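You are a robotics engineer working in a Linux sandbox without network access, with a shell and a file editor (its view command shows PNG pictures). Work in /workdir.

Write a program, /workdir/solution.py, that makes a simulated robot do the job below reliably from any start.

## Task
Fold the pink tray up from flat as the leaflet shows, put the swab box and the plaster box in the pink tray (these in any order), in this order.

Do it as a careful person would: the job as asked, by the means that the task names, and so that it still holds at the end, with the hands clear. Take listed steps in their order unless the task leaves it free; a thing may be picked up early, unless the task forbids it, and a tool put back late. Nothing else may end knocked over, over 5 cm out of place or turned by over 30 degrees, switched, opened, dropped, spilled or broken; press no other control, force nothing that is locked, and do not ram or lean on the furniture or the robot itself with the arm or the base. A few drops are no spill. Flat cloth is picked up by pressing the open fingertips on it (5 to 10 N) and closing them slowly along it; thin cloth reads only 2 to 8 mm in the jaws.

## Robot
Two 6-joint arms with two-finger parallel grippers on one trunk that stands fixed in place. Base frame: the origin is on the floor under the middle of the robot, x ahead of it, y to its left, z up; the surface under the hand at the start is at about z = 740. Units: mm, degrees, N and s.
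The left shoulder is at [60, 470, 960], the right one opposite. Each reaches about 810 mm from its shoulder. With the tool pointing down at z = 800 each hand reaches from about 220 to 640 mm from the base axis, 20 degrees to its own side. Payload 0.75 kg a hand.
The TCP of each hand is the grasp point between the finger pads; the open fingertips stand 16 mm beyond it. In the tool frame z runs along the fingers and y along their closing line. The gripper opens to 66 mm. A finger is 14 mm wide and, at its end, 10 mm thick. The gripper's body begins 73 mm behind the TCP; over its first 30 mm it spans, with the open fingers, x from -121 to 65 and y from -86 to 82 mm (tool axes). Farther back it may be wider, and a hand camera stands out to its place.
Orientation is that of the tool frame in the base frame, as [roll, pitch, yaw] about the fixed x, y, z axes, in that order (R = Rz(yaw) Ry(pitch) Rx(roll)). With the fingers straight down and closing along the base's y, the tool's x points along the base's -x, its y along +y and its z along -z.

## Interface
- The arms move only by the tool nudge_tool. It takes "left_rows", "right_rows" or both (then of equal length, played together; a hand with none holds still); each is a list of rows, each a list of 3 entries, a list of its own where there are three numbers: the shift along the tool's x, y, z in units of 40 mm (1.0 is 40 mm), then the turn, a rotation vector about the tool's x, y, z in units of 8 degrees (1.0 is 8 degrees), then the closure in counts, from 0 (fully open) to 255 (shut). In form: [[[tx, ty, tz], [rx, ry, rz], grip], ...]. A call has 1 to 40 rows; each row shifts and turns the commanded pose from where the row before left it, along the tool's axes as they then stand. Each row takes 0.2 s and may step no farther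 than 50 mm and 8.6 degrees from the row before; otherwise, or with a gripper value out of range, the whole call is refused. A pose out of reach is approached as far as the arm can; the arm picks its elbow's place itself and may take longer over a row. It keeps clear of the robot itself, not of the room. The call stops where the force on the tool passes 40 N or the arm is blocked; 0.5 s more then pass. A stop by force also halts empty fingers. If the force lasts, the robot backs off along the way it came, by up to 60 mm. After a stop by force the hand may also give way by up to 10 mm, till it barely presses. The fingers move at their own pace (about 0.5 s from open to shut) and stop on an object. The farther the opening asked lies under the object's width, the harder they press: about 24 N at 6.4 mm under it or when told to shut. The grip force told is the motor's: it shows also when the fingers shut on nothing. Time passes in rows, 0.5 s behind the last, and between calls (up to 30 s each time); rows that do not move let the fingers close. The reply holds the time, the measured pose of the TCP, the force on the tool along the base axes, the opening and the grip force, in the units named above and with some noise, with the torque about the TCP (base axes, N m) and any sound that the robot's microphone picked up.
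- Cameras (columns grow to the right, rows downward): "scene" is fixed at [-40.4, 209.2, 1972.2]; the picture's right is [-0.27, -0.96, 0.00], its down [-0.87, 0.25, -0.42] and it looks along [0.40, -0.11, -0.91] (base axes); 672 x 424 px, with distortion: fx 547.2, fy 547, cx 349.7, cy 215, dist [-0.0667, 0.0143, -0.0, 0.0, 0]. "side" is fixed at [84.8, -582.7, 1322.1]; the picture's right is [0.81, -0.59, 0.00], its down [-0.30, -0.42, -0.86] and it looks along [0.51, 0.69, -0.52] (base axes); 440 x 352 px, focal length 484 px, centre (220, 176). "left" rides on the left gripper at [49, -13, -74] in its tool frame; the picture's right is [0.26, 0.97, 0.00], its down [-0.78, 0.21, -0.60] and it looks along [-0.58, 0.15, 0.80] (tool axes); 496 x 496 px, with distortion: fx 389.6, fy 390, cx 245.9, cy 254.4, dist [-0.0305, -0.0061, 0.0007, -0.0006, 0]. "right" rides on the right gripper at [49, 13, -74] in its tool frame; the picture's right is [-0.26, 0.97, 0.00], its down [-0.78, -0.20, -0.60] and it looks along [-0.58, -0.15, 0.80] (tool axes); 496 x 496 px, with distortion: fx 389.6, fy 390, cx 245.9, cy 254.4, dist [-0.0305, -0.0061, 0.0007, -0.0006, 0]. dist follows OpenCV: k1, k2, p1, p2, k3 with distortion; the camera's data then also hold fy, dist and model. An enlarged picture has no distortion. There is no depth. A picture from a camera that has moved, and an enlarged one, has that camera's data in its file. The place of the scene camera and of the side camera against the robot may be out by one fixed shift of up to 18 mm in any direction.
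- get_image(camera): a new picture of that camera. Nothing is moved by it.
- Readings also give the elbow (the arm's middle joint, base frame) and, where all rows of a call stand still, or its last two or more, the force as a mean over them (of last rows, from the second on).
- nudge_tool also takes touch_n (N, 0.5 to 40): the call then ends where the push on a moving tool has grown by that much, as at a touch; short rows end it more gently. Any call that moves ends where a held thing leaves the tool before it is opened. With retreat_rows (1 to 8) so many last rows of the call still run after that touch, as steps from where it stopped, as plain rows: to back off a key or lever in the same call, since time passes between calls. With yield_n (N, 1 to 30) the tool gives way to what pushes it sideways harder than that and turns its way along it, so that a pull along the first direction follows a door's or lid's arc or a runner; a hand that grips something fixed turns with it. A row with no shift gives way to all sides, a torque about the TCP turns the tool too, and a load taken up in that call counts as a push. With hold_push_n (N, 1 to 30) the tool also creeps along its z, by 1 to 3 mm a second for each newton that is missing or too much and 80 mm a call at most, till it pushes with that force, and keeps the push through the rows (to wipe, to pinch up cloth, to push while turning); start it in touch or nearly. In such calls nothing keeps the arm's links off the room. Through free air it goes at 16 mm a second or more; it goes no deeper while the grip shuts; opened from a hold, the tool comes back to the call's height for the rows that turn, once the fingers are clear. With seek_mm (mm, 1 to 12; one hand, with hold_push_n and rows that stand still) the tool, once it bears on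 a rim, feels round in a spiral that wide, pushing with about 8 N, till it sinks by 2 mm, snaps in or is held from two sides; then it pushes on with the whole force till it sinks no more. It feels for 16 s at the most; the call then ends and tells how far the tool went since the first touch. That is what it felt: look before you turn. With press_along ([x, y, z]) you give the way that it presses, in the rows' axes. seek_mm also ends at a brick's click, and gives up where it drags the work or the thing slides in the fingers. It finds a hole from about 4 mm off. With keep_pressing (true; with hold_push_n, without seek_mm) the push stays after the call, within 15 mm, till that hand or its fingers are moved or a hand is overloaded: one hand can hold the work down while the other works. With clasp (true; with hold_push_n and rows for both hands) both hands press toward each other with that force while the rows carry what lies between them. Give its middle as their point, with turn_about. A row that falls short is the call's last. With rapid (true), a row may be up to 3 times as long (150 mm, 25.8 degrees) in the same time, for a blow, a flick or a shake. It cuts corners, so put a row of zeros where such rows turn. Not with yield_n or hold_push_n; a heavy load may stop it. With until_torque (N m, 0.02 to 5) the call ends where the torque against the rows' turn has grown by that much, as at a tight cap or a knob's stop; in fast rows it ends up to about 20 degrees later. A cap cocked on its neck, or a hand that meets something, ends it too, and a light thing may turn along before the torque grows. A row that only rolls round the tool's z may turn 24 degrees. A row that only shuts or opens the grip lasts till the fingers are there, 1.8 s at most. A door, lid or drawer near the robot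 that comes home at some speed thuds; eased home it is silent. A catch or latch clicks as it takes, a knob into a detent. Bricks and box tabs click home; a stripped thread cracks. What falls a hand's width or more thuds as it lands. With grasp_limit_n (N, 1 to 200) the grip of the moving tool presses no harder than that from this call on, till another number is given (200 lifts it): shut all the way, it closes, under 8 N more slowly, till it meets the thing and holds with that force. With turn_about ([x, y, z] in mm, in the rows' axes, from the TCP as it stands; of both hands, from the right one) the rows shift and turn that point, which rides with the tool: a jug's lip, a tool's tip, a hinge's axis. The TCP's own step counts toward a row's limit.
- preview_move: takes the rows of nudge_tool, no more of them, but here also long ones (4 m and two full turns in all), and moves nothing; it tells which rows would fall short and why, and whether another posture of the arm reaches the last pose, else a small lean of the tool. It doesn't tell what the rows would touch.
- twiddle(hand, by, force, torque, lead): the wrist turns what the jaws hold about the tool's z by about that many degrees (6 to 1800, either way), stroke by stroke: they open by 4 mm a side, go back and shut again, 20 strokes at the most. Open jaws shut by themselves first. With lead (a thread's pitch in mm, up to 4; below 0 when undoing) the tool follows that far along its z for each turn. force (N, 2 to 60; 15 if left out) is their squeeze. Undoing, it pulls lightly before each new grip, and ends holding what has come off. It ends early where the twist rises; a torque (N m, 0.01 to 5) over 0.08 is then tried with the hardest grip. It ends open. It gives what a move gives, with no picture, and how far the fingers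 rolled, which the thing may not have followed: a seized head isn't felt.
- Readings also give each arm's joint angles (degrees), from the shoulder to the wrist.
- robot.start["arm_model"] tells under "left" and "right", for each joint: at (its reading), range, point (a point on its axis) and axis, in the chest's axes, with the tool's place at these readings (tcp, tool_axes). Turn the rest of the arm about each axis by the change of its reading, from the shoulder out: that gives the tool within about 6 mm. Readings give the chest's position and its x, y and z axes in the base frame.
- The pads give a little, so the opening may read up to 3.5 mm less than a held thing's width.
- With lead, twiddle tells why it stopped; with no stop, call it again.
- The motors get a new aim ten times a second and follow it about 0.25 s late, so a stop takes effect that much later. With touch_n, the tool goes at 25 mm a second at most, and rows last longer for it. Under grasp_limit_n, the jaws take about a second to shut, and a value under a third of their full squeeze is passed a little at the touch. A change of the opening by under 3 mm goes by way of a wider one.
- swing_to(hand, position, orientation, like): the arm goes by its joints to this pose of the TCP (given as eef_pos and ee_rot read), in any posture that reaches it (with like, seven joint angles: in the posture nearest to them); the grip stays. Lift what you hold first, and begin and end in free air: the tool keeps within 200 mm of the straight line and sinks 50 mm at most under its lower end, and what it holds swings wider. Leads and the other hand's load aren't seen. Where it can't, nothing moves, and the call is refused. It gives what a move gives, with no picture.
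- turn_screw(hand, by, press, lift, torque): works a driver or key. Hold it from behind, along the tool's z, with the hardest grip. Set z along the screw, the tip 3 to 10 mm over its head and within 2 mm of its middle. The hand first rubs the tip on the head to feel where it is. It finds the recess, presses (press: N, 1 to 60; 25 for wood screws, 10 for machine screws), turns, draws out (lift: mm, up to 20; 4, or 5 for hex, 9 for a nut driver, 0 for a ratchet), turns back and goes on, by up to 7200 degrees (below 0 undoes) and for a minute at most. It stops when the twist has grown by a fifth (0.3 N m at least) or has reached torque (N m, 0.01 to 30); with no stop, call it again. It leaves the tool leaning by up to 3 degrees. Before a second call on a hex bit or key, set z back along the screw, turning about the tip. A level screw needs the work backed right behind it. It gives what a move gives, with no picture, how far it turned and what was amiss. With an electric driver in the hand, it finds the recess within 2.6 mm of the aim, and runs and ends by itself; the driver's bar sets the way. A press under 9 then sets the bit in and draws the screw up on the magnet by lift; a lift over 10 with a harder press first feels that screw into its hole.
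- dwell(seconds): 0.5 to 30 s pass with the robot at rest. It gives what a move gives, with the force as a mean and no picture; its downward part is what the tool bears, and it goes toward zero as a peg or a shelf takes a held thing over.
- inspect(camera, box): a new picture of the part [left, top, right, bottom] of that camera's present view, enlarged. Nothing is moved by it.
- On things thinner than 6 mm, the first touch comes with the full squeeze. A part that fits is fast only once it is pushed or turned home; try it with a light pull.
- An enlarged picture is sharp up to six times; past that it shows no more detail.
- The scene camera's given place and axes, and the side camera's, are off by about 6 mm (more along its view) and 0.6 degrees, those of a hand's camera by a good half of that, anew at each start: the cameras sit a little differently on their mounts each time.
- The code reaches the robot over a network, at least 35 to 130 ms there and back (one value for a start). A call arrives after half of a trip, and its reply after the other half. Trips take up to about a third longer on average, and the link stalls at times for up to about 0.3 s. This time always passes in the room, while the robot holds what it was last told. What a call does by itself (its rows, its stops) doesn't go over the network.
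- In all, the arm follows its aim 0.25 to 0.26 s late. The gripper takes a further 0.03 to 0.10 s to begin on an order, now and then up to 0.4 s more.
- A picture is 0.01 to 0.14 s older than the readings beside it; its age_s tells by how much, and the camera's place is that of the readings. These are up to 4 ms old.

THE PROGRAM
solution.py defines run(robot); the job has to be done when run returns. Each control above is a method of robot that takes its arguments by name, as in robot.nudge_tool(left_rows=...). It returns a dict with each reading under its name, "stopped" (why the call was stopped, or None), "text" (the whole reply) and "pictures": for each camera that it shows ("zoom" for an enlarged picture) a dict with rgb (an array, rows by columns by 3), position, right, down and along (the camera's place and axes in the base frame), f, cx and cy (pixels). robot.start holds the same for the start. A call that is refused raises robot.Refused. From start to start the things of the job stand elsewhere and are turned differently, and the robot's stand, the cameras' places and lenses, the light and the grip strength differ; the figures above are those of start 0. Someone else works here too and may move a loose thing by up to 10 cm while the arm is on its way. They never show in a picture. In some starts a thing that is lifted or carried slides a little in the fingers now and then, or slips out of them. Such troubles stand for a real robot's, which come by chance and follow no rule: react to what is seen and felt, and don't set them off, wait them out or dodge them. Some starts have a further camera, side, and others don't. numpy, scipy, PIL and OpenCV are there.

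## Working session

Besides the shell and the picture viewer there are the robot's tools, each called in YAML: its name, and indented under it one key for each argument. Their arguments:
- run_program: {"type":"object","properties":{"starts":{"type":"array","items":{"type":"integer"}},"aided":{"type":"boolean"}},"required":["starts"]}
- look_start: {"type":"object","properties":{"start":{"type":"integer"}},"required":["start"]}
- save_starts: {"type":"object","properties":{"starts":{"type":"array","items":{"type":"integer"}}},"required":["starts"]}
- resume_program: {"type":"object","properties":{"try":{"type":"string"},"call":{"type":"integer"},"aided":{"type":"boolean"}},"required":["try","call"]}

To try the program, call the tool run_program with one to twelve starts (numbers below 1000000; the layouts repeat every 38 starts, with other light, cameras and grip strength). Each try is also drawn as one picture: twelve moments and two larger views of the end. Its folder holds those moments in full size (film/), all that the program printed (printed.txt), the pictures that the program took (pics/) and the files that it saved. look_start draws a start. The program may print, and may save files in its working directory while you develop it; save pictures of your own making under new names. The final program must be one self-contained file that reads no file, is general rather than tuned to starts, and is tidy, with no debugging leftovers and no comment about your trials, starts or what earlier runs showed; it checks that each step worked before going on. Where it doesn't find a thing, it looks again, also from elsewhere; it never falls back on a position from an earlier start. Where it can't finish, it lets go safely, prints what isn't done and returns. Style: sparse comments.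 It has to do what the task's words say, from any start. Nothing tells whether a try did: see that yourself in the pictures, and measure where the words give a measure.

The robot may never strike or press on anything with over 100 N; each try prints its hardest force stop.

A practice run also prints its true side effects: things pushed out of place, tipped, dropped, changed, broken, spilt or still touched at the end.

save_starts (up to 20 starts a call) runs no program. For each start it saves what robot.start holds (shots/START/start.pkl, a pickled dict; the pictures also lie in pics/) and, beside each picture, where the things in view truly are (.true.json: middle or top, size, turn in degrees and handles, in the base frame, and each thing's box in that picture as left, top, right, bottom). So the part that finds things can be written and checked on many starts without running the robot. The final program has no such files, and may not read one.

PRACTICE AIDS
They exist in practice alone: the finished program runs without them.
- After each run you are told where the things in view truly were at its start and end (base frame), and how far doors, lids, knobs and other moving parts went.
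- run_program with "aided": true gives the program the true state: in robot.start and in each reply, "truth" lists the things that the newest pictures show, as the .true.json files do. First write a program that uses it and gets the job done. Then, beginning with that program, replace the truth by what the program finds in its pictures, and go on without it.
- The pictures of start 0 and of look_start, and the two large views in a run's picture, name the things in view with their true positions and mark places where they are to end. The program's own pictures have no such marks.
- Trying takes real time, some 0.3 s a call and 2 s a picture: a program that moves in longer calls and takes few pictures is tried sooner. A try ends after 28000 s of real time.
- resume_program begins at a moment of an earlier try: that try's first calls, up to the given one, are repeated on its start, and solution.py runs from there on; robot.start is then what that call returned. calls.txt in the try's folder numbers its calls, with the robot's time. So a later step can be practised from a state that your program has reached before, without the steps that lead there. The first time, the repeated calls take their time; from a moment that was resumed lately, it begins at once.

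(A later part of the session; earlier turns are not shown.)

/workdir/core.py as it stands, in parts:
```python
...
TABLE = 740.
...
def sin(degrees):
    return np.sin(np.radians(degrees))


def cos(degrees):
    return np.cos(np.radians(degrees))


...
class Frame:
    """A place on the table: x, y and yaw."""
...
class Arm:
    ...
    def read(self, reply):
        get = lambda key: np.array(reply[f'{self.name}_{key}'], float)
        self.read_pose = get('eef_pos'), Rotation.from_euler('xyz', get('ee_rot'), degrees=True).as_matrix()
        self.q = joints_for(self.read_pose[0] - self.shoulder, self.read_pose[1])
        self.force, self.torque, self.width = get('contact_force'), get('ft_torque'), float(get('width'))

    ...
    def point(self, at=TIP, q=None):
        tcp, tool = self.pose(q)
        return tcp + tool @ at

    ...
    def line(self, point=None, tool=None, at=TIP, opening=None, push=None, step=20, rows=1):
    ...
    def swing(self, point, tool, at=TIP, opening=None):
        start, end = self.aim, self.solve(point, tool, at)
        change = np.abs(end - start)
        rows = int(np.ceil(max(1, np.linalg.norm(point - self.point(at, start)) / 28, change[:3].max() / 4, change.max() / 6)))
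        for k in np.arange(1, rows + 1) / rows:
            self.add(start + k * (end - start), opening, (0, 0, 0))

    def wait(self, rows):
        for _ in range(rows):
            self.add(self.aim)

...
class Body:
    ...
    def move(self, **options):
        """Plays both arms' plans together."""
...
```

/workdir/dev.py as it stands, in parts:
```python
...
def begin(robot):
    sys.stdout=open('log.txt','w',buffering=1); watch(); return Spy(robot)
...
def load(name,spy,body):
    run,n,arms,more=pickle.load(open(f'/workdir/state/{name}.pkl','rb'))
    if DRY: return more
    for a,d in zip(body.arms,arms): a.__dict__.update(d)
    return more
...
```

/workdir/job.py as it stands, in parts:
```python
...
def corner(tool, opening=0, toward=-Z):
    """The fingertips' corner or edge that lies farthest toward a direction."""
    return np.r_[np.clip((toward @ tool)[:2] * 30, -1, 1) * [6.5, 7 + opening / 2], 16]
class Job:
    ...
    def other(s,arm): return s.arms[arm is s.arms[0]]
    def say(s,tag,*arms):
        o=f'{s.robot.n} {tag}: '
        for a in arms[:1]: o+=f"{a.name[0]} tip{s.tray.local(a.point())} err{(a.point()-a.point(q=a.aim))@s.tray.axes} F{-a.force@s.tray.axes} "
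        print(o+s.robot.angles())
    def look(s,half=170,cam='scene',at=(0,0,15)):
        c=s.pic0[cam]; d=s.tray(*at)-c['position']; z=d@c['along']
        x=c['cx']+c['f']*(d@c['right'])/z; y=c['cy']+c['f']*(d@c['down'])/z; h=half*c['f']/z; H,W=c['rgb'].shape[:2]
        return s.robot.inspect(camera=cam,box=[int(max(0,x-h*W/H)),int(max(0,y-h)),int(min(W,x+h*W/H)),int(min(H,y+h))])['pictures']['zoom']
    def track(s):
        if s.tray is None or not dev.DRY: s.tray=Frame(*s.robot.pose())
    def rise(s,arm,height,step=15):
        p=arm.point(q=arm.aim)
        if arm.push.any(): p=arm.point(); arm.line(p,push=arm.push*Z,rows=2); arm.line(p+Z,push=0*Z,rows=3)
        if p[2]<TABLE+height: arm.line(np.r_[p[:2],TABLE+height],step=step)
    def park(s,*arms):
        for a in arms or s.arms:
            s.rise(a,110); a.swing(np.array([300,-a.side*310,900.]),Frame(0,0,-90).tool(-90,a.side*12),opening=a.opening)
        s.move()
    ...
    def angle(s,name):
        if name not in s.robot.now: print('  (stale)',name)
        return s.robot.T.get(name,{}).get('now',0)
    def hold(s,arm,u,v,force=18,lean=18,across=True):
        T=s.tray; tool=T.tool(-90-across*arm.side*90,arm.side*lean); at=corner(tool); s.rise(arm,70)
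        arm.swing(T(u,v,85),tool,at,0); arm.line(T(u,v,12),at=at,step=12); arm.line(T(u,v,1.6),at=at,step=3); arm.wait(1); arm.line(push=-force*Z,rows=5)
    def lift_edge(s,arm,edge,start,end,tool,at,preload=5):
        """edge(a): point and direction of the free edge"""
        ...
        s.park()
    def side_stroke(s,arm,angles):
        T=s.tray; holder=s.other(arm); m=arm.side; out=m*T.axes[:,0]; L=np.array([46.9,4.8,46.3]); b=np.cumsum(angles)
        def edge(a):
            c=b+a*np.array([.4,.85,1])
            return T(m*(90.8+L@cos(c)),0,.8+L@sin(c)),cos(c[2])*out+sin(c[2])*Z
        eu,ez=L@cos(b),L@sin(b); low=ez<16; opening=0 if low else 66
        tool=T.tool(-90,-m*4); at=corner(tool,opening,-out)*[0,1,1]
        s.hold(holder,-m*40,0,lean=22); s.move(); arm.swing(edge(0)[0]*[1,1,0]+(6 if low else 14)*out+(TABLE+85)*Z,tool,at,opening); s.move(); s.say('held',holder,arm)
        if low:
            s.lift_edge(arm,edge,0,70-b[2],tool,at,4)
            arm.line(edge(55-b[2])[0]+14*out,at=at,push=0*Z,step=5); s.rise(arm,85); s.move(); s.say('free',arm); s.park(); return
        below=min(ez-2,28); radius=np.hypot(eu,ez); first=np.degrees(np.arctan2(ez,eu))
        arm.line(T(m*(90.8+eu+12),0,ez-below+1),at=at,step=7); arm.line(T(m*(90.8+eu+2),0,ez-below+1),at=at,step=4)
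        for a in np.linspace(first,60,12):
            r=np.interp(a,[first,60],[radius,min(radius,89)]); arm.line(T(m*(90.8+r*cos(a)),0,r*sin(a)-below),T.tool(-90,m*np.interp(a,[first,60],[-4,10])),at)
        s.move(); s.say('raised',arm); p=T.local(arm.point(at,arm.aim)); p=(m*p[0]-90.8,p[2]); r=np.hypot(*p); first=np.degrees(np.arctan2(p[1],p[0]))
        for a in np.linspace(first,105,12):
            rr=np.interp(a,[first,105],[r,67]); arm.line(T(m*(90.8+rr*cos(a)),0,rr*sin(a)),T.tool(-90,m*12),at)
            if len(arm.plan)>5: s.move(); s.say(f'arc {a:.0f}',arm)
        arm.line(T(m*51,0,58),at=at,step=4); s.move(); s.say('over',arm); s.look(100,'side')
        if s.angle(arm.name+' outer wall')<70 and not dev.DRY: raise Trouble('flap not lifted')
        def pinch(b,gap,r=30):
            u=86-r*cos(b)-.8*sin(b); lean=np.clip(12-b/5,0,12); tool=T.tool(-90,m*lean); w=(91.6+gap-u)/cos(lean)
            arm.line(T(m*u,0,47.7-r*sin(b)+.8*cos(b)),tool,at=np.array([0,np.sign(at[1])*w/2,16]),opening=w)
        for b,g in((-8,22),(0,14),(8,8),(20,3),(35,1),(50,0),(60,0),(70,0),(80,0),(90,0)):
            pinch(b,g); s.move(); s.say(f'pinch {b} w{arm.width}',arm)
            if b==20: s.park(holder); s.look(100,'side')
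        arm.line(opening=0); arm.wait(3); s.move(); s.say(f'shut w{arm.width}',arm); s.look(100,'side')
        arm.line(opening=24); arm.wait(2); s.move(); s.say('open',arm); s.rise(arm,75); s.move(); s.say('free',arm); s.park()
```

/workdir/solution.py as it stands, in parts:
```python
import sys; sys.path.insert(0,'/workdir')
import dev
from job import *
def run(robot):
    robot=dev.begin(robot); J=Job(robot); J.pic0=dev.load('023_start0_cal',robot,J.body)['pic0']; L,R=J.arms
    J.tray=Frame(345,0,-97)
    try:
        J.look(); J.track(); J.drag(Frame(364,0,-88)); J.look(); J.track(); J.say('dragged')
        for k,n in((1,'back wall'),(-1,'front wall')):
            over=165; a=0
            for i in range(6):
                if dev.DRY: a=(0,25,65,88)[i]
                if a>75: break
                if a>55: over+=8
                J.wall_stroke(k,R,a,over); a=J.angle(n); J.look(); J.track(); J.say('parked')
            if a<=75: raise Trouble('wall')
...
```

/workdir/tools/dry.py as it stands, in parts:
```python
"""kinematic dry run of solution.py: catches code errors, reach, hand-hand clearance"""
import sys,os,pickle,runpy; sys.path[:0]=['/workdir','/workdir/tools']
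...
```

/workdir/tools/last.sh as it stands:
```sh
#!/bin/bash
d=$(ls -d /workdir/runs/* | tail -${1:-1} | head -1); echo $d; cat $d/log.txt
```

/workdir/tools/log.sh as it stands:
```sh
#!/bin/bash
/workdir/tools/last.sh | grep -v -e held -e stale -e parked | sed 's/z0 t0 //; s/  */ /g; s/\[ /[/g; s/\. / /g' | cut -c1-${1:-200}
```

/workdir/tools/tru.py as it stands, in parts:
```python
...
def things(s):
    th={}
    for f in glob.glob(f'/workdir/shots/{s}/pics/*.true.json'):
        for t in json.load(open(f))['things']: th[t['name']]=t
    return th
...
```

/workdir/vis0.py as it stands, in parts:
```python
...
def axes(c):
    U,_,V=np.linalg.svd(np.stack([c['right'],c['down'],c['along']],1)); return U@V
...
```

```bash
cd /workdir && cat runs/035_start0/log.txt | tail -75 | cut -c1-220
```

```text
82 parked: [371.  -14.  -88.8] z0 t0 | RFE=88
84 down: l tip[-128.9   91.5    6.7] err[-1.2 -0.1 -5.7] F[-2.4 -0.8 -1.1] [371.  -13.  -88.5] z0 t0 | BW=58 FW=71 LBE=-3 LFE=-10 RBE=84 RFE=88
85 ear 30: l tip[-131.3   47.7    7.2] err[-2.9  1.2 -7. ] F[-3.2 -6.8  2.6] [371.  -13.  -88.5] z0 t0 | BW=80 FW=71 LBE=32 LFE=-10 RBE=84 RFE=88
86 ear 78: l tip[-105.2   22.2   11.7] err[-0.9  0.8 -3. ] F[-3.7 -4.5  2.1] [371.  -13.  -88.6] z0 t0 | BW=78 FW=71 LBE=81 LFE=-10 RBE=84 RFE=88
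87 ear 126: l tip[-70.6  25.4  10.6] err[-1.3  2.4  0.1] F[ 4.3  2.9 -0.7] [371.  -13.  -88.6] z0 t0 | BW=75 FW=71 LBE=130 LFE=-10 RBE=84 RFE=88
88 ear 168: l tip[-50.1  43.7   5.1] err[-1.3 -1.6 -1.1] F[ 7.1  5.1 -3.9] [371.  -14.  -88.9] z0 t0 | BW=60 FW=71 LBE=161 LFE=-10 RBE=84 RFE=88
89 free: l tip[-118.5   30.6   72.3] err[-2.8  2.5 -2.7] F[0.3 0.7 2.9] [371.  -14.  -88.8] z0 t0 | BW=59 FW=71 LBE=85 LFE=-10 RBE=84 RFE=88
  (stale) left back ear
91 parked: [371.  -14.  -88.8] z0 t0 | RFE=88
93 down: l tip[-129.3  -88.2   11.9] err[-1.7  3.4 -0.4] F[-1.4 -0.6 -1.4] [372.  -13.  -88.8] z0 t0 | BW=59 FW=71 LBE=85 LFE=-10 RBE=84 RFE=88
94 ear 30: l tip[-128.7  -44.5   13.7] err[-0.3  1.9 -0.6] F[-2.8 -0.2  2.8] [372.  -13.  -88.8] z0 t0 | BW=59 FW=79 LBE=85 LFE=38 RBE=84 RFE=88
95 ear 78: l tip[-105.7  -22.8   12.2] err[-1.5 -1.5 -2.5] F[ 3.4  3.  -1.2] [372.  -13.  -88.8] z0 t0 | BW=59 FW=81 LBE=85 LFE=80 RBE=84 RFE=88
96 ear 126: l tip[-72.1 -23.5   7.6] err[-2.8 -0.4 -2.8] F[ 4.1  3.1 -2. ] [372.  -13.  -88.9] z0 t0 | BW=59 FW=80 LBE=85 LFE=129 RBE=84 RFE=88
97 ear 168: l tip[-52.2 -40.2   5.3] err[-3.5  5.1 -0.9] F[ 6.4  1.5 -2.2] [372.  -13.  -88.9] z0 t0 | BW=59 FW=68 LBE=85 LFE=160 RBE=84 RFE=88
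98 free: l tip[-115.5  -30.9   72. ] err[ 0.2 -2.8 -3. ] F[0.5 0.5 2.1] [372.  -13.  -88.9] z0 t0 | BW=59 FW=63 LBE=85 LFE=85 RBE=84 RFE=88
  (stale) left front ear
100 parked: [371.  -14.  -88.8] z0 t0 | RFE=88
SIDES
102 straight: r tip[48.9 69.5 28.2] err[ 3.9  7.  -5.3] F[  4.2 -10.4   2.4] [373. -16. -89.] z0 t0 | BW=92 FW=63 LBE=85 LFE=85 RBE=84 RFE=88
103 free: r tip[46.7 90.8 67. ] err[ 1.7 -0.6 -8. ] F[-1.4  0.8  2.7] [373. -16. -89.] z0 t0 | BW=76 FW=63 LBE=85 LFE=85 RBE=84 RFE=88
104 straight: r tip[ 46.4 -66.6  30.1] err[ 1.4 -4.1 -3.4] F[-3.4  5.2 -0.6] [373. -16. -89.] z0 t0 | BW=76 FW=92 LBE=85 LFE=85 RBE=84 RFE=88
105 free: r tip[ 47.6 -90.2  73.2] err[ 2.6  1.4 -1.8] F[-1.4  0.5  2.9] [373. -16. -89.] z0 t0 | BW=76 FW=78 LBE=85 LFE=85 RBE=84 RFE=88
109 held: l tip[-34.3   0.8   5.5] err[-0.3  0.7  1.5] F[ -1.9  -0.4 -22.6] [373. -17. -89.] z0 t0 | BW=76 FW=78 LBE=85 LFE=85 RBE=84 RFE=88
110 down: r tip[203.4  -0.3   1.7] err[ 2.6 -0.3  1.7] F[-11.1  13.  -17.9] [373. -17. -89.] z0 t0 | BW=76 FW=78 LBE=85 LFE=85 RBE=84 RFE=88
111 preload: r tip[202.2  -0.1   2.1] err[ 6.4 -0.   2.1] F[-16.4  10.3 -16.2] [373. -17. -89.] z0 t0 | BW=76 FW=78 LBE=85 LFE=85 RBE=84 RFE=88
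112 lift 70: r tip[159.7  -1.   69.8] err[ 2.2 -1.   0.1] F[-3.1  1.6  0.3] [373. -17. -89.] z0 t0 | BW=76 FW=78 LBE=85 LFE=85 RBE=84 RFE=88 RIW=13 ROW=24 RWT=40
113 free: r tip[185.3  -1.2  82.3] err[ 0.1 -1.1 -2.7] F[-0.5  1.   2.8] [372. -17. -89.] z0 t0 | BW=76 FW=78 LBE=85 LFE=85 RBE=84 RFE=88 RIW=-1 ROW=5 RWT=15
115 parked: [371. -15. -89.] z0 t0 | RFE=88 RIW=-1 ROW=6 RWT=15
117 held: l tip[-33.9   1.4   5.6] err[-0.   1.3  1.5] F[  0.4   0.7 -24.7] [373. -18. -89.] z0 t0 | BW=76 FW=77 LBE=85 LFE=85 RBE=84 RFE=88 RIW=-1 RWT=15
118 raised: r tip[176.2   0.6  48.7] err[ 1.5  0.7 -1.8] F[-1.6  1.3  1.2] [373. -18. -89.] z0 t0 | BW=76 FW=77 LBE=85 LFE=85 RBE=84 RFE=88 RIW=12 ROW=32 RWT=50
119 arc 76: r tip[149.7   0.3  58.9] err[ 3.   0.4 -0.9] F[-3.4  1.6 -0.8] [373.  -18.  -88.9] z0 t0 | BW=76 FW=77 LBE=85 LFE=85 RBE=84 RFE=88 RIW=10 ROW=58 RWT=51
120 arc 105: r tip[114.6   0.2  55.9] err[ 2.   0.2 -0.5] F[-3.   1.8 -2.9] [373. -18. -89.] z0 t0 | BW=75 FW=77 LBE=85 LFE=85 RBE=95 RFE=92 RIW=10 ROW=88 RWT=54
121 over: r tip[93.1 -0.2 48. ] err[ 2.9 -0.2 -1.6] F[-6.4  3.5 -3.6] [373.  -18.  -88.9] z0 t0 | BW=75 FW=75 LBE=85 LFE=85 RBE=139 RFE=138 RIW=11 ROW=105 RWT=52
123 pinch -8 w58.1: r tip[86.8  0.7 47.2] err[1.8 0.8 0.7] F[-4.8  4.1 -3. ] [373.  -18.  -88.9] z0 t0 | BW=76 FW=76 LBE=85 LFE=85 RBE=141 RFE=141 RIW=14 ROW=106 RWT=53
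124 pinch 0 w49.8: r tip[82.   1.2 46.1] err[1.2 1.2 2.9] F[-7.   4.8 -9.1] [373.  -18.  -88.9] z0 t0 | BW=77 FW=77 LBE=85 LFE=85 RBE=146 RFE=146 RIW=16 ROW=107 RWT=53
125 pinch 8 w43.0: r tip[78.3  1.1 46.4] err[0.3 1.2 6.1] F[ -8.5   6.2 -12.1] [373.  -18.  -88.9] z0 t0 | BW=78 FW=78 LBE=85 LFE=85 RBE=148 RFE=148 RIW=16 ROW=107 RWT=53
126 pinch 20 w36.7: r tip[75.   1.7 47.3] err[-1.1  1.7 11.7] F[-12.    8.5 -18.9] [373.  -18.  -88.9] z0 t0 | BW=78 FW=78 LBE=85 LFE=85 RBE=150 RFE=150 RIW=17 ROW=108 RWT=54
129 pinch 35 w31.2: r tip[69.6  2.2 46.7] err[-7.3  2.2 16.9] F[ -6.8   6.7 -19.2] [373.  -16.  -88.8] z0 t0 | BW=80 FW=80 LBE=85 LFE=85 RBE=158 RFE=158 RIW=20 ROW=109 RWT=52
130 pinch 50 w26.1: r tip[66.9  2.2 47.3] err[-11.9   2.2  22.5] F[ -4.6   7.3 -22.3] [374.  -16.  -89.1] z0 t0 | BW=80 FW=80 LBE=85 LFE=85 RBE=158 RFE=158 RIW=22 ROW=109 RWT=51
131 pinch 60 w23.2: r tip[65.4  2.7 47.6] err[-15.6   2.7  25.5] F[ -6.2   7.6 -29.1] [374.  -16.  -88.9] z0 t0 | BW=79 FW=79 LBE=85 LFE=85 RBE=157 RFE=158 RIW=26 ROW=108 RWT=48
132 pinch 70 w22.6: r tip[65.2  3.1 47.1] err[-18.1   3.1  27.3] F[ -0.6   5.9 -35. ] [374.  -15.  -88.9] z0 t0 | BW=78 FW=78 LBE=85 LFE=85 RBE=157 RFE=157 RIW=38 ROW=108 RWT=39
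133 pinch 80 w21.4: r tip[65.6  3.1 47.3] err[-20.2   3.1  29. ] F[  2.9   5.8 -27.5] [374.  -15.  -88.8] z0 t0 | BW=78 FW=78 LBE=85 LFE=85 RBE=156 RFE=156 RIW=50 ROW=109 RWT=28
134 pinch 90 w19.8: r tip[66.7  3.4 47.6] err[-21.7   3.4  29.9] F[  3.1   4.9 -22.2] [374.  -15.  -88.6] z0 t0 | BW=78 FW=78 LBE=85 LFE=85 RBE=156 RFE=156 RIW=50 ROW=109 RWT=28
135 shut w17.6: r tip[67.7  3.6 48.1] err[-20.8   3.6  30.4] F[  3.8   4.3 -20.3] [374.  -15.  -88.6] z0 t0 | BW=78 FW=78 LBE=85 LFE=85 RBE=156 RFE=157 RIW=51 ROW=109 RWT=28
137 open: r tip[70.6  6.5 47.8] err[-17.9   6.6  30.1] F[  3.1   1.1 -16.9] [377.  -16.  -88.6] z0 t0 | BW=79 FW=79 LBE=84 LFE=85 RBE=159 RFE=159 RIW=39 ROW=109 RWT=39
138 free: r tip[91.6 -0.5 68.6] err[ 3.1 -0.4 -6.4] F[0.1 0.1 2.1] [370.  -11.  -88.8] z0 t0 | BW=73 FW=73 LBE=84 LFE=85 RBE=96 RFE=94 RIW=29 ROW=84 RWT=34
  (stale) right outer wall
140 parked: [370.    6.  -88.6] z0 t0 | LFE=85 RIW=25 RWT=29
142 held: r tip[32.7  2.2  5.8] err[-1.3  2.3  1.8] F[  3.3  -3.6 -22.4] [371.    8.  -88.9] z0 t0 | BW=73 FW=73 LBE=84 LFE=85 RBE=94 RFE=91 RIW=25 ROW=50 RWT=28
143 down: l tip[-202.7    0.1    1.7] err[-2.   0.1  1.7] F[ 10.    9.4 -15.1] [371.    8.  -88.9] z0 t0 | BW=73 FW=73 LBE=84 LFE=85 RBE=94 RFE=91 RIW=25 ROW=50 RWT=28
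144 preload: l tip[-202.     0.5    1.6] err[-6.3  0.5  1.6] F[ 15.4   9.3 -14.3] [371.    8.  -88.9] z0 t0 | BW=73 FW=73 LBE=84 LFE=85 RBE=94 RFE=91 RIW=25 ROW=50 RWT=28
145 lift 70: l tip[-161.7   -0.5   66. ] err[-4.3 -0.5 -3.6] F[3.8 3.  0.6] [371.    8.  -88.8] z0 t0 | BW=73 FW=73 LBE=84 LFE=85 LIW=14 LOW=21 LWT=37 RBE=94 RFE=91 RIW=25 ROW=50 RWT=28
146 free: l tip[-187.4   -1.8   79.4] err[-2.4 -1.8 -5.6] F[ 0.3 -0.   3.2] [371.    8.  -88.7] z0 t0 | BW=73 FW=73 LBE=84 LFE=85 LIW=-1 LOW=4 LWT=14 RBE=94 RFE=91 RIW=25 ROW=50 RWT=28
  (stale) left outer wall
148 parked: [370.    8.  -88.7] z0 t0 | LFE=85 LIW=-1 LWT=14 RIW=25 RWT=28
150 held: r tip[33.   0.7  5.7] err[-1.   0.7  1.6] F[  0.6  -0.4 -25.3] [373.   11.  -88.9] z0 t0 | BW=73 FW=73 LBE=84 LFE=85 LIW=-1 LOW=4 LWT=14 RBE=93 RFE=91 RIW=25 ROW=51 RWT=28
151 raised: l tip[-175.6    0.5   52.3] err[-0.9  0.4 -2.6] F[1.8 2.2 0.7] [373.   11.  -88.8] z0 t0 | BW=73 FW=73 LBE=84 LFE=85 LIW=12 LOW=34 LWT=44 RBE=93 RFE=91 RIW=25 ROW=51 RWT=28
152 arc 77: l tip[-148.2    0.5   59.9] err[-2.5  0.4 -2.1] F[ 3.7  3.4 -1.3] [373.   11.  -88.8] z0 t0 | BW=73 FW=73 LBE=84 LFE=85 LIW=11 LOW=55 LWT=52 RBE=93 RFE=91 RIW=25 ROW=51 RWT=28
153 arc 105: l tip[-112.9    0.2   55.9] err[-0.4  0.2 -0.5] F[ 4.3  3.5 -2.6] [373.   11.  -88.9] z0 t0 | BW=73 FW=73 LBE=92 LFE=92 LIW=11 LOW=84 LWT=58 RBE=93 RFE=91 RIW=25 ROW=51 RWT=28
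154 over: l tip[-94.8   0.4  47.9] err[-4.7  0.3 -1.7] F[ 5.5  2.5 -2.9] [373.   11.  -88.9] z0 t0 | BW=75 FW=75 LBE=127 LFE=126 LIW=12 LOW=100 LWT=56 RBE=93 RFE=91 RIW=25 ROW=51 RWT=28
156 pinch -8 w58.5: l tip[-87.5   0.4  46.1] err[-2.5  0.4 -0.5] F[ 6.7  2.7 -3. ] [373.   11.  -88.9] z0 t0 | BW=76 FW=76 LBE=139 LFE=139 LIW=12 LOW=105 LWT=56 RBE=93 RFE=91 RIW=25 ROW=51 RWT=28
157 pinch 0 w49.6: l tip[-82.8   0.3  45.4] err[-2.   0.3  2.1] F[ 8.6  5.1 -7.9] [373.   11.  -88.8] z0 t0 | BW=77 FW=77 LBE=146 LFE=146 LIW=15 LOW=107 LWT=55 RBE=93 RFE=91 RIW=25 ROW=51 RWT=28
158 pinch 8 w43.6: l tip[-79.1   1.   45.9] err[-1.2  0.9  5.6] F[ 10.9   6.6 -13.5] [373.   11.  -88.8] z0 t0 | BW=78 FW=78 LBE=148 LFE=148 LIW=15 LOW=107 LWT=55 RBE=93 RFE=91 RIW=25 ROW=51 RWT=28
159 pinch 20 w36.2: l tip[-75.    1.   46.7] err[ 1.   1.  11.1] F[ 13.4   9.  -18.3] [373.   11.  -88.8] z0 t0 | BW=78 FW=78 LBE=150 LFE=150 LIW=16 LOW=107 LWT=55 RBE=93 RFE=91 RIW=25 ROW=51 RWT=28
162 pinch 35 w31.8: l tip[-70.    2.1  46.8] err[ 6.8  2.1 17. ] F[  9.5   8.7 -20.4] [374.   9. -89.] z0 t0 | BW=80 FW=80 LBE=156 LFE=156 LIW=17 LOW=108 LWT=55 RBE=93 RFE=91 RIW=25 ROW=51 RWT=28
163 pinch 50 w25.5: l tip[-67.4   2.1  47.5] err[11.4  2.1 22.7] F[  7.7   9.  -23. ] [374.    9.  -88.8] z0 t0 | BW=80 FW=80 LBE=157 LFE=157 LIW=18 LOW=108 LWT=54 RBE=93 RFE=91 RIW=25 ROW=51 RWT=28
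164 pinch 60 w21.6: l tip[-65.8   2.3  47.8] err[15.1  2.3 25.7] F[  2.2   6.4 -22.7] [374.    9.  -88.8] z0 t0 | BW=80 FW=80 LBE=157 LFE=157 LIW=19 LOW=108 LWT=54 RBE=93 RFE=91 RIW=25 ROW=51 RWT=28
165 pinch 70 w21.2: l tip[-65.8   2.8  47.7] err[17.5  2.8 27.9] F[ -0.6   4.  -33.1] [375.    9.  -88.9] z0 t0 | BW=79 FW=79 LBE=156 LFE=156 LIW=24 LOW=108 LWT=51 RBE=93 RFE=91 RIW=25 ROW=51 RWT=28
166 pinch 80 w16.9: l tip[-67.6   4.4  47.9] err[18.1  4.4 29.6] F[  0.1   3.8 -26.1] [375.    9.  -89.1] z0 t0 | BW=79 FW=79 LBE=157 LFE=157 LIW=21 LOW=108 LWT=54 RBE=93 RFE=91 RIW=25 ROW=51 RWT=28
167 pinch 90 w4.5: l tip[-73.6   7.   41.9] err[14.7  7.  24.2] F[ -6.   -3.  -11.2] [377.   24.  -88.7] z0 t0 | BW=67 FW=67 LBE=161 LFE=161 LIW=9 LOW=125 LWT=50 RBE=93 RFE=90 RIW=25 ROW=51 RWT=28
168 shut w0.0: l tip[-76.8   6.4  39.6] err[11.5  6.4 21.9] F[-4.2 -1.7 -7.8] [377.  30. -89.] z0 t0 | BW=62 FW=62 LBE=161 LFE=161 LIW=9 LOW=130 LWT=45 RBE=93 RFE=90 RIW=25 ROW=51 RWT=28
170 open: l tip[-78.2   6.1  38.3] err[10.1  6.1 20.6] F[-3.8 -0.8 -7.6] [376.   42.  -89.5] z0 t0 | BW=58 FW=58 LBE=159 LFE=160 LIW=8 LOW=133 LWT=39 RBE=93 RFE=90 RIW=25 ROW=52 RWT=28
171 free: l tip[-93.   -3.1  65.1] err[-4.8 -3.1 -9.9] F[ 1.1 -0.3  1.7] [367.   35.  -89.4] z0 t0 | BW=56 FW=56 LBE=127 LFE=128 LIW=11 LOW=107 LWT=36 RBE=93 RFE=90 RIW=25 ROW=52 RWT=28
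  (stale) left outer wall
173 parked: [368.    7.  -89.2] z0 t0 | LFE=95 LIW=9 LWT=30 RIW=25 RWT=28
```

View /workdir/start0/pics/000_scene.png

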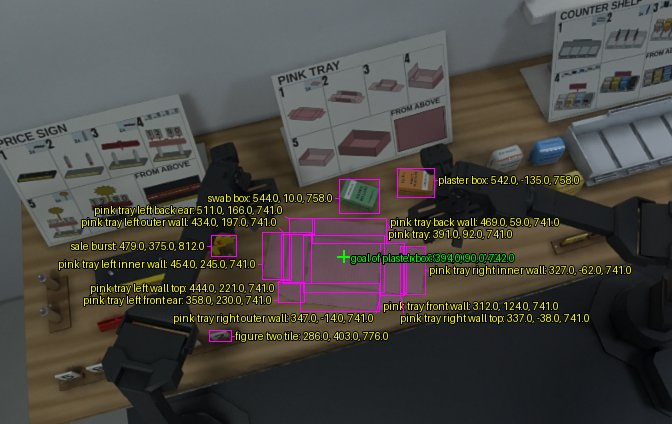

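```bash
cd /workdir && cat tools/tru.py && python -c "
import sys; sys.path[:0]=['tools']
import tru
for k,v in tru.things(0).items():
    if 'pink' in k and ('right' in k or 'back wall' in k or k=='pink tray') or 'box' in k: print(k,{a:b for a,b in v.items() if a not in('name','box')})
" | cut -c1-520; cat runs/034_start0/log.txt | grep -E 'RWT|LWT' | sed 's/z0 t0 //; s/  */ /g; s/BW.*RFE=[0-9]*//' | cut -c1-170 | head -40
```

```text
import json,glob,numpy as np
def things(s):
    th={}
    for f in glob.glob(f'/workdir/shots/{s}/pics/*.true.json'):
        for t in json.load(open(f))['things']: th[t['name']]=t
    return th
def frame(th):
    t=th['pink tray']; c=np.array(t['centre'][:2]); y=t['yaw']; y=y if y<0 else y-180
    a=np.radians(y); u=np.array([np.cos(a),np.sin(a)]); num=den=0
    for n,p in th.items():
        if n.startswith('pink tray') and 'wall' in n and ('left' in n or 'right' in n):
            for k in('centre','pivot'):
                d=np.array(p[k][:2])-c; l=d@u; num+=l*(u[0]*d[1]-u[1]*d[0]); den+=l*l
    return c,y+(np.degrees(num/den) if den else 0)
pink tray {'centre': [391.0, 92.0, 741.0], 'size': [181.0, 122.0, 2.0], 'yaw': -112.0, 'tilt': 0, 'foot_top_z': [740.0, 742.0]}
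swab box {'centre': [544.0, 10.0, 758.0], 'size': [54.0, 86.0, 36.0], 'yaw': 144.0, 'tilt': 0, 'foot_top_z': [740.0, 776.0]}
plaster box {'centre': [542.0, -135.0, 758.0], 'size': [54.0, 86.0, 36.0], 'yaw': -24.0, 'tilt': 0, 'foot_top_z': [740.0, 776.0]}
pink tray right inner wall {'centre': [327.0, -62.0, 741.0], 'handles': [[321.0, -76.0, 741.0]], 'moves': 'turns', 'axis': [-0.92, 0.38, 0.0], 'pivot': [336.0, -40.0, 741.0], 'now': 0.0, 'shut_open': [90.0, 0.0]}
pink tray back wall {'centre': [469.0, 59.0, 741.0], 'moves': 'turns', 'axis': [-0.38, -0.92, 0.0], 'pivot': [447.0, 68.0, 741.0], 'now': -0.0, 'shut_open': [90.0, 0.0]}
pink tray right wall top {'centre': [337.0, -38.0, 741.0], 'moves': 'turns', 'axis': [-0.92, 0.38, 0.0], 'pivot': [338.0, -36.0, 741.0], 'now': 0.0, 'shut_open': [90.0, 0.0]}
pink tray right outer wall {'centre': [347.0, -14.0, 741.0], 'moves': 'turns', 'axis': [-0.92, 0.38, 0.0], 'pivot': [356.0, 8.0, 741.0], 'now': 0.0, 'shut_open': [90.0, 0.0]}
97 lift 80: r tip[181.2 -0.4 78. ] err[ 2.8 -0.4 -2.8] F[-4.6 4.3 -1.5] [369. -8. -88.7] |  RIW=15 ROW=29 RWT=45
98 under: r tip[155.6 0.5 63.6] err[ 0.9 0.5 -2.8] F[ 1.7 -2.2 0.5] [369. -8. -88.7] |  RIW=15 ROW=29 RWT=75
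99 upright: r tip[129.7 0.6 65.7] err[-1.5 0.6 -1.9] F[-3.4 2.9 -0.9] [369. -8. -88.8] |  RIW=3 ROW=10 RWT=36
100 over: r tip[90.3 -0.3 47.3] err[ 2.1 -0.2 -2.4] F[-4.2 4.1 -0.3] [369. -8. -88.8] |  RIW=3 ROW=10 RWT=36
102 pinch -8 w58.1: r tip[86.2 -0. 44.3] err[ 1.2 -0. -2.2] F[-1.6 2.2 -1. ] [369. -8. -88.8] |  RIW=3 ROW=10 RWT=36
103 pinch 0 w51.3: r tip[81.7 -0.1 41.9] err[ 0.8 -0.1 -1.4] F[-2.9 3.7 -0.3] [369. -8. -88.8] |  RIW=3 ROW=10 RWT=36
104 pinch 8 w43.7: r tip[79. -2.9 38. ] err[ 1.1 -2.8 -2.3] F[-3.4 2.4 -0.2] [369. -8. -88.8] |  RIW=3 ROW=10 RWT=36
105 pinch 20 w38.2: r tip[77.8 -2.3 33.1] err[ 1.7 -2.2 -2.5] F[-3.8 4.1 -0.1] [369. -8. -88.8] |  RIW=3 ROW=10 RWT=36
108 pinch 35 w31.9: r tip[78.8 -2.8 26.9] err[ 1.9 -2.8 -2.8] F[-3.5 3.5 -0.8] [367. -6. -88.4] |  RIW=3 ROW=10 RWT=36
109 pinch 50 w25.9: r tip[80.5 -1.9 22.9] err[ 1.6 -1.9 -1.9] F[-4.7 3.3 -0.6] [367. -6. -88.4] |  RIW=3 ROW=10 RWT=36
110 pinch 60 w21.0: r tip[82.8 -2.3 18.8] err[ 1.8 -2.3 -3.3] F[-3.8 2.9 -0.7] [367. -6. -88.4] |  RIW=3 ROW=10 RWT=36
111 pinch 70 w17.1: r tip[84.6 -0.4 16.6] err[ 1.3 -0.3 -3.1] F[ 0.4 -0.3 0.6] [367. -6. -88.4] |  RIW=3 ROW=10 RWT=36
112 pinch 80 w11.9: r tip[89.7 -1.6 11.8] err[ 3.8 -1.6 -6.5] F[ 4.1 -3.7 0.2] [367. -6. -88.4] |  RIW=3 ROW=10 RWT=36
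113 pinch 90 w6.1: r tip[89.7 0.5 15.5] err[ 1.3 0.5 -2.2] F[ 5.1 -4.2 1.9] [367. -6. -88.4] |  RIW=3 ROW=10 RWT=36
114 shut w0.0: r tip[90. 1. 16.8] err[ 1.5 1. -1. ] F[ 2.4 -2.9 2.3] [367. -6. -88.4] |  RIW=3 ROW=10 RWT=36
116 open: r tip[89.3 1.8 18. ] err[0.7 1.9 0.3] F[ 2.3 -2.2 2.4] [367. -6. -88.4] |  RIW=3 ROW=10 RWT=36
117 free: r tip[90.5 1.1 74.6] err[ 1.9 1.2 -0.4] F[-1.5 0.2 2.1] [367. -6. -88.3] |  RIW=3 ROW=10 RWT=36
119 parked: [367. -6. -88.6] | RFE=84 RIW=3 RWT=36
121 held: r tip[33.3 -0.7 5.8] err[-0.7 -0.6 1.8] F[ 2.4 -2.4 -20.5] [369. -5. -88.5] |  RIW=3 ROW=10 RWT=36
122 down: l tip[-234.5 -0.6 4.4] err[-0.8 -0.6 2.1] F[ 11. 10.7 -15.7] [369. -5. -88.5] |  RIW=3 ROW=10 RWT=36
123 preload: l tip[-233.5 -0.1 4.6] err[-4.8 -0.2 2.3] F[ 17.7 8.8 -16.5] [369. -5. -88.5] |  RIW=3 ROW=10 RWT=36
124 lift 80: l tip[-178.9 -1.3 77.7] err[-0.6 -1.3 -2.8] F[ 4.4 4.2 -1.6] [369. -5. -88.5] |  RIW=3 ROW=10 RWT=36
125 under: l tip[-155. -0.8 65.2] err[-0.4 -0.8 -1.3] F[-2.6 -4.1 0.9] [369. -5. -88.5] |  RIW=3 ROW=10 RWT=36
126 upright: l tip[-132.3 -0.7 65.9] err[-1.2 -0.8 -1.8] F[ 4.1 2.2 -1.3] [368. -5. -88.6] |  RIW=3 ROW=10 RWT=36
127 over: l tip[-87.3 -0.1 50.7] err[ 0.8 -0.1 1. ] F[ 3.8 4.2 -2.6] [368. -5. -88.5] |  RIW=3 ROW=10 RWT=36
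129 pinch -8 w58.5: l tip[-83.5 -0.1 49.7] err[ 1.4 -0.1 3.1] F[ 2.4 2.8 -5. ] [368. -5. -88.5] |  RIW=3 ROW=10 RWT=36
130 pinch 0 w51.3: l tip[-77.9 0.2 47.3] err[2.9 0.2 4. ] F[ 0.5 2.2 -6.7] [368. -5. -88.4] |  RIW=3 ROW=10 RWT=36
131 pinch 8 w44.9: l tip[-72.6 -0.2 46. ] err[ 5.2 -0.2 5.6] F[ 2.2 2.6 -6.5] [368. -5. -88.5] |  RIW=3 ROW=10 RWT=36
132 pinch 20 w38.7: l tip[-68.5 -0.2 44.9] err[ 7.5 -0.2 9.3] F[ 0.2 3.3 -9.3] [368. -5. -88.5] |  RIW=3 ROW=10 RWT=36
135 pinch 35 w35.8: l tip[-68.2 0.2 44.8] err[ 8.6 0.2 15.1] F[ 2.9 5.4 -15.6] [369. -5. -88.7] |  ROW=10
136 pinch 50 w33.0: l tip[-68.3 0.5 45.3] err[10.5 0.4 20.5] F[ 5. 7.1 -19.2] [369. -5. -88.7] |  ROW=10
137 pinch 60 w30.3: l tip[-67.9 0.6 45.7] err[13. 0.6 23.5] F[ 4.1 7.6 -21.3] [369. -5. -88.7] |  ROW=10
138 pinch 70 w29.8: l tip[-67.8 0.7 45.7] err[15.5 0.7 25.9] F[ -1.4 3.3 -26.8] [369. -5. -88.7] |  ROW=10
139 pinch 80 w27.7: l tip[-68.7 1. 46.6] err[17. 1. 28.3] F[ -0.6 3.7 -20.3] [369. -5. -88.7] |  ROW=10
140 pinch 90 w18.4: l tip[-71.6 3.9 48.7] err[16.7 3.9 31. ] F[ -4.1 2.1 -19.6] [370. -6. -88.8] |  ROW=10
141 shut w18.2: l tip[-72.1 4.2 48.7] err[16.2 4.2 31. ] F[ -4.4 1.6 -18.2] [370. -6. -89.3] |  ROW=10
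143 open: l tip[-73.5 5.2 47.5] err[14.8 5.2 29.7] F[ -1.6 3.3 -18.4] [370. -3. -89.2] |  ROW=10
144 free: l tip[-91.8 -0.6 68. ] err[-3.5 -0.7 -7. ] F[1.4 0.7 1.5] [365. -16. -89.5] |  RIW=3
146 parked: [365. -16. -89.5] | LWT=26 RFE=84 RIW=3 ROW=10 RWT=35
```

```bash
cd /workdir
python - <<'EOF'
s=open('job.py').read()
i=s.index('    def side_stroke')
s=s[:i]+'''    def side_stroke(s,arm,angles,hold_at=80,reach=36):
        T=s.tray; holder=s.other(arm); m=arm.side; out=m*T.axes[:,0]; L=np.array([46.9,4.8,46.3]); b=np.cumsum(angles)
        def edge(a):
            c=b+a*np.array([.4,.85,1])
            return T(m*(90.8+L@cos(c)),0,.8+L@sin(c)),cos(c[2])*out+sin(c[2])*Z
        eu,ez=L@cos(b),L@sin(b); low=ez<14; opening=0 if low else 66
        tool=T.tool(-90,-m*4); at=corner(tool,opening,-out)*[0,1,1]; lead=np.sign(at[1])
        s.hold(holder,-m*40,0,lean=22); s.move(); arm.swing(edge(0)[0]*[1,1,0]+(6 if low else 14)*out+(TABLE+85)*Z,tool,at,opening); s.move(); s.say('held',holder,arm)
        if low:
            s.lift_edge(arm,edge,0,70-b[2],tool,at,4)
            arm.line(edge(55-b[2])[0]+14*out,at=at,push=0*Z,step=5); s.rise(arm,85); s.move(); s.say('free',arm); s.park(); return
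        below=46.3-reach; radius=np.hypot(eu,ez); first=np.degrees(np.arctan2(ez,eu))
        arm.line(T(m*(90.8+eu+12),0,ez-below+1),at=at,step=7); arm.line(T(m*(90.8+eu+2),0,ez-below+1),at=at,step=4)
        for a in np.linspace(first,60,12):
            r=np.interp(a,[first,60],[radius,min(radius,87)]); arm.line(T(m*(90.8+r*cos(a)),0,r*sin(a)-below),at=at)
        s.move(); s.say('raised',arm)
        e=lambda a:np.array([cos(a),sin(a)])
        def stance(outer,fold,gap):
            lean=np.interp(outer+fold,[90,170],[-4,90-outer]); apex=[90.8,.8]+46.9*e(outer); past=outer+fold>180-lean
            p=apex+4.8*e(outer+min(fold-12,90))+(reach-7*past)*e(outer+fold)+.8*e(outer+fold-90)
            w=np.clip((apex-p)@e(-lean)+.8+gap,0,66)
            arm.line(T(m*p[0],0,p[1]),T.tool(-90,m*lean),np.array([0,lead*(w/2+7*(not past)),16]),w)
        h=hold_at; K=np.array([(31,55,60),(55,60,60),(68,72,60),(h-3,88,40),(h,103,20),(h,118,8),(h+2,133,1),(h+4,146,0),(87,158,0),(89,170,0),(90,180,0)])
        for k in range(1,len(K)):
            for f in(.33,.67,1): stance(*(K[k-1]+f*(K[k]-K[k-1])))
            s.move(); s.say(f'roll {K[k]} w{arm.width}',arm)
            if k in(4,7): s.look(100,'side')
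            if k==7: s.park(holder)
        arm.line(opening=0); arm.wait(3); s.move(); s.say(f'shut w{arm.width}',arm); s.look(100,'side')
        arm.line(arm.point(q=arm.aim)-4*Z,rows=4); s.move(); s.say(f'down w{arm.width}',arm)
        arm.line(opening=24); arm.wait(2); s.move(); s.say('open',arm); s.rise(arm,75); s.move(); s.say('free',arm); s.park()
'''
open('job.py','w').write(s)
open('solution.py','w').write('''import sys; sys.path.insert(0,'/workdir')
import dev
from job import *
def run(robot):
    robot=dev.begin(robot); J=Job(robot); J.pic0=dev.load('023_start0_cal',robot,J.body)['pic0']; L,R=J.arms
    J.tray=Frame(345,0,-97)
    try:
        J.look(); J.track()
        for arm,h in (R,80),(L,72):
            A=np.zeros(3)
            for i in range(3):
                J.side_stroke(arm,A,h); done=A@[98,51,46]/57.3>15; A=np.array([J.angle(arm.name+n) for n in(' outer wall',' wall top',' inner wall')]) if not dev.DRY else np.array([5,22,1.]); J.look(); J.track(); J.say('parked')
                if done: break
    except Trouble as e: print('TROUBLE',e)
''')
EOF
python tools/dry.py 0
```

```text
dry run ended;
```

resume_program:
  try: "023_start0"
  call: 39
  aided: true

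```text
start 0: the program ran to its end; ended at 204 s after 53 calls; force stops 0; side effects: st tray left side is still touched; st tray left inner is still touched; picture: runs/036_start0/film.png
truly, at the start (base frame, mm): pink tray middle [391.0, 92.0, 741.0], turned -112.0 degrees; swab box middle [544.0, 10.0, 758.0], turned 144.0 degrees; pink tray inside top [394.0, 90.0, 742.0], turned -112.0 degrees; plaster box middle [542.0, -135.0, 758.0], turned -24.0 degrees; sale burst middle [479.0, 375.0, 812.0], turned -90.0 degrees; pink tray left inner wall middle [454.0, 245.0, 741.0], turned to 0.0 degrees (shut 90.0, open 0.0); pink tray left wall top middle [444.0, 221.0, 741.0], turned to 0.0 degrees (shut 90.0, open 0.0); pink tray left outer wall middle [434.0, 197.0, 741.0], turned to 0.0 degrees (shut 90.0, open 0.0); pink tray left front ear middle [358.0, 230.0, 741.0], turned to 0.0 degrees (shut 90.0, open 0.0); pink tray left back ear middle [511.0, 166.0, 741.0], turned to 0.0 degrees (shut 90.0, open 0.0); figure two tile middle [286.0, 403.0, 776.0], turned -90.0 degrees; pink tray front wall middle [312.0, 124.0, 741.0], turned to 0.0 degrees (shut 90.0, open 0.0); pink tray right inner wall middle [327.0, -62.0, 741.0], turned to 0.0 degrees (shut 90.0, open 0.0); pink tray back wall middle [469.0, 59.0, 741.0], turned to -0.0 degrees (shut 90.0, open 0.0); pink tray right wall top middle [337.0, -38.0, 741.0], turned to 0.0 degrees (shut 90.0, open 0.0); pink tray right outer wall middle [347.0, -14.0, 741.0], turned to 0.0 degrees (shut 90.0, open 0.0)
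truly, at the end (base frame, mm): pink tray middle [342.0, -158.0, 741.0], turned -94.0 degrees; swab box middle [544.0, 10.0, 758.0], turned 144.0 degrees; pink tray inside top [346.0, -158.0, 742.0], turned -94.0 degrees; plaster box middle [542.0, -135.0, 758.0], turned -24.0 degrees; pink tray left wall top middle [350.0, -55.0, 784.0], turned to 141.9 degrees (shut 90.0, open 0.0); pink tray left inner wall middle [348.0, -74.0, 768.0], turned to 6.4 degrees (shut 90.0, open 0.0); pink tray left outer wall middle [349.0, -60.0, 764.0], turned to 72.5 degrees (shut 90.0, open 0.0); pink tray left front ear middle [268.0, -37.0, 742.0], turned to 1.1 degrees (shut 90.0, open 0.0); pink tray left back ear middle [433.0, -49.0, 742.0], turned to 1.1 degrees (shut 90.0, open 0.0); pink tray front wall middle [258.0, -151.0, 741.0], turned to 0.1 degrees (shut 90.0, open 0.0); pink tray back wall middle [426.0, -164.0, 741.0], turned to 0.2 degrees (shut 90.0, open 0.0); pink tray right inner wall middle [334.0, -263.0, 791.0], turned to 1.4 degrees (shut 90.0, open 0.0); pink tray right wall top middle [333.0, -282.0, 773.0], turned to 94.8 degrees (shut 90.0, open 0.0); pink tray right outer wall middle [334.0, -266.0, 756.0], turned to 40.7 degrees (shut 90.0, open 0.0); pink tray right front ear middle [251.0, -266.0, 741.0], turned to 0.3 degrees (shut 90.0, open 0.0); black travel pack middle [427.0, -370.0, 776.0], turned 94.0 degrees
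truly, parts that move: pink tray left inner wall turns from 90 (shut) to 0 (open) degrees: 0 at the start, 0 to 14 on the way, 6.4 at the end; pink tray left wall top turns from 90 (shut) to 0 (open) degrees: 0 at the start, 0 to 146.9 on the way, 141.9 at the end; pink tray left outer wall turns from 90 (shut) to 0 (open) degrees: 0 at the start, 0 to 77.1 on the way, 72.5 at the end; pink tray left front ear turns from 90 (shut) to 0 (open) degrees: 0 at the start, 0 to 1.2 on the way, 1.1 at the end; pink tray left back ear turns from 90 (shut) to 0 (open) degrees: 0 at the start, 0 to 1.2 on the way, 1.1 at the end; pink tray front wall turns from 90 (shut) to 0 (open) degrees: 0 at the start, 0 to 0.2 on the way, 0.1 at the end; pink tray right inner wall turns from 90 (shut) to 0 (open) degrees: 0 at the start, -7.1 to 14.5 on the way, 1.4 at the end; pink tray back wall turns from 90 (shut) to 0 (open) degrees: -0 at the start, -0 to 0.3 on the way, 0.2 at the end
```

```bash
cd /workdir && tools/log.sh 170
```

```text
/workdir/runs/036_start0
4 down: r tip[202.7 -1.1 1.9] err[1.8 -1.1 1.9] F[-11.9 5.9 -12.4] [346 3 -96.7] | 
5 preload: r tip[202.4 -1.3 2.1] err[6.6 -1.2 2.1] F[-19.6 8.3 -18.6] [346 3 -96.7] | 
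6 lift 70: r tip[159.3 -1.1 68.9] err[1.8 -1.1 -0.8] F[-5.1 1.7 -1.2] [346 3 -96.7] | RIW=14 ROW=24 RWT=37
7 free: r tip[185.4 -1.6 83.5] err[0.2 -1.5 -1.5] F[0.2 -0.3 2.3] [346 3 -96.7] | ROW=6 RWT=14
12 raised: r tip[176.4 -0.5 64.6] err[2.1 -0.5 -3.4] F[-4.9 2.6 -0.5] [346 2 -96.7] | RIW=13 ROW=29 RWT=53
13 roll [55 60 60] w65.7: r tip[143.2 -0.1 68.6] err[1.5 -0.1 -2.5] F[1 -1.2 -1.9] [346 2 -96.6] | RIW=10 ROW=58 RWT=55
14 roll [68 72 60] w66.3: r tip[117.5 -0.3 63.2] err[0 -0.3 -0.1] F[-5 0.9 -2 ] [346 2 -96.7] | RIW=9 ROW=78 RWT=56
15 roll [77 88 40] w66.3: r tip[102.1 -0.2 49.8] err[0.4 -0.2 -0.7] F[-3.8 2.6 -2.5] [346 2 -96.7] | RIW=11 ROW=88 RWT=71
16 roll [80 103 20] w54.0: r tip[92.5 -0.5 42.2] err[0.7 -0.5 -0.2] F[-4.2 1.8 -1.5] [346 2 -96.6] | RIW=11 ROW=91 RWT=88
18 roll [80 118 8] w39.4: r tip[84.6 1.1 36 ] err[-1.3 1.1 -0.2] F[-3.6 3 -1.7] [346 2 -96.6] | RIW=10 ROW=92 RWT=103
19 roll [82 133 1] w28.8: r tip[83.9 0.2 28 ] err[1.5 0.2 -1.9] F[-4.5 2.1 -1.7] [346 2 -96.6] | RIW=8 ROW=84 RWT=124
20 roll [84 146 0] w26.0: r tip[85.3 -0.6 23.1] err[2.4 -0.6 -1.9] F[-4.1 2.3 -1.4] [346 2 -96.7] | RIW=8 ROW=82 RWT=135
23 roll [87 158 0] w17.2: r tip[85.4 -0.8 20.4] err[1.2 -0.8 -1.1] F[-5 2.4 -3.7] [346 5 -96.7] | RIW=7 ROW=86 RWT=148
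24 roll [89 170 0] w16.5: r tip[84.6 -0.6 22.3] err[-1.7 -0.5 3 ] F[-5.2 2.5 -4.7] [346 6 -96.4] z1 t1 | ROW=85 RWT=156
25 roll [90 180 0] w17.0: r tip[84.9 -0.3 22.3] err[-3.5 -0.3 3.6] F[-4.1 2.5 -5.1] [346 6 -96.4] z1 t1 | RIW=-6 ROW=85 RWT=161
26 shut w17.1: r tip[84.9 -0.2 22.2] err[-3.6 -0.2 3.5] F[-1.2 -1.1 -5.2] [346 6 -96.2] z1 t1 | RIW=-6 ROW=85 RWT=161
28 down w17.0: r tip[82.2 1.8 20 ] err[-6.3 1.9 5.3] F[-1.9 0.4 -10.6] [348 8 -96.4] | RIW=-7 ROW=85 RWT=162
29 open: r tip[84.5 1.3 15.4] err[-4.1 1.3 0.7] F[1.1 -1.3 -1.7] [348 10 -96.3] | RIW=7 ROW=76 RWT=154
30 free: r tip[91.4 -1.3 69.7] err[2.8 -1.3 -5.3] F[-0.6 0.3 2.1] [345 -3 -97.1] z33 t12 | LOW=3 RIW=6 ROW=72 RWT=148
35 down: l tip[-202.1 2.9 1.8] err[-1.3 2.9 1.8] F[10.3 5.9 -9.2] [343 -157 -94.1] | LBE=1 LFE=1 LIW=1 LWT=1 RIW=2 ROW=42 RWT=95
36 preload: l tip[-198.7 2.7 1.8] err[-2.9 2.7 1.8] F[10.9 4.5 -6.9] [343 -157 -94.1] | LBE=1 LFE=1 LIW=1 LWT=1 RIW=2 ROW=42 RWT=95
37 lift 70: l tip[-160.3 -1.9 63.6] err[-2.9 -1.9 -6.1] F[9 6 0.5] [343 -157 -94.1] | LBE=1 LFE=1 LIW=14 LOW=19 LWT=38 RIW=1 ROW=42 RWT=95
38 free: l tip[-189.3 -0.9 74 ] err[-4.3 -0.9 -11 ] F[0.5 1.3 2.4] [343 -157 -94.1] | LBE=1 LFE=1 LOW=4 LWT=16 RIW=1 ROW=42 RWT=95
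43 raised: l tip[-177.9 -1.2 63.8] err[-3.8 -1.2 -3.9] F[8.5 4.8 -0.3] [343 -156 -94.2] | LBE=1 LFE=1 LIW=12 LOW=28 LWT=51 RIW=1 ROW=41 RWT=95
44 roll [55 60 60] w65.9: l tip[-144.6 -0.9 59.8] err[-2.9 -0.9 -11.4] F[-3 -2.2 0.1] [343 -157 -94.3] | LBE=1 LFE=1 LIW=10 LOW=46 LWT=73 RIW=1 ROW=41 RWT=95
45 roll [68 72 60] w65.7: l tip[-120.2 1.1 63 ] err[-2.8 1.1 -0.4] F[7.3 4 -1.1] [343 -157 -94.3] | LBE=1 LFE=1 LIW=8 LOW=69 LWT=65 RIW=1 ROW=41 RWT=95
46 roll [69 88 40] w65.8: l tip[-107 2.1 54.1] err[2.1 2.1 3.6] F[-4.3 -1.6 -1.1] [343 -157 -94.3] | LBE=1 LFE=1 LIW=8 LOW=77 LWT=69 RIW=1 ROW=41 RWT=95
47 roll [72 103 20] w54.5: l tip[-100.3 2.3 41.6] err[-2.7 2.3 -0.3] F[6.2 3.9 -2.2] [343 -157 -94.3] | LBE=1 LFE=1 LIW=11 LOW=73 LWT=94 RIW=1 ROW=41 RWT=95
49 roll [72 118 8] w39.4: l tip[-93.5 -0.2 34.8] err[-2.7 -0.2 -1.7] F[6.9 3.3 -1.8] [342 -157 -94.3] | LBE=1 LFE=1 LIW=9 LOW=66 LWT=114 RIW=1 ROW=41 RWT=95
50 roll [74 133 1] w28.4: l tip[-89.3 -0.1 28.7] err[-2.8 -0.1 -2.2] F[7.5 4.8 -2.1] [342 -157 -94.2] | LBE=1 LFE=1 LIW=8 LOW=69 LWT=129 RIW=1 ROW=41 RWT=95
51 roll [76 146 0] w14.1: l tip[-89.3 -0.4 23.7] err[-3 -0.4 -2.3] F[7.8 3.7 -2 ] [342 -157 -94.3] | LBE=1 LFE=1 LIW=10 LOW=77 LWT=147 RIW=1 ROW=41 RWT=95
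TROUBLE the left hand cannot reach its work [-61 68 30 -2 78 -53.]
```

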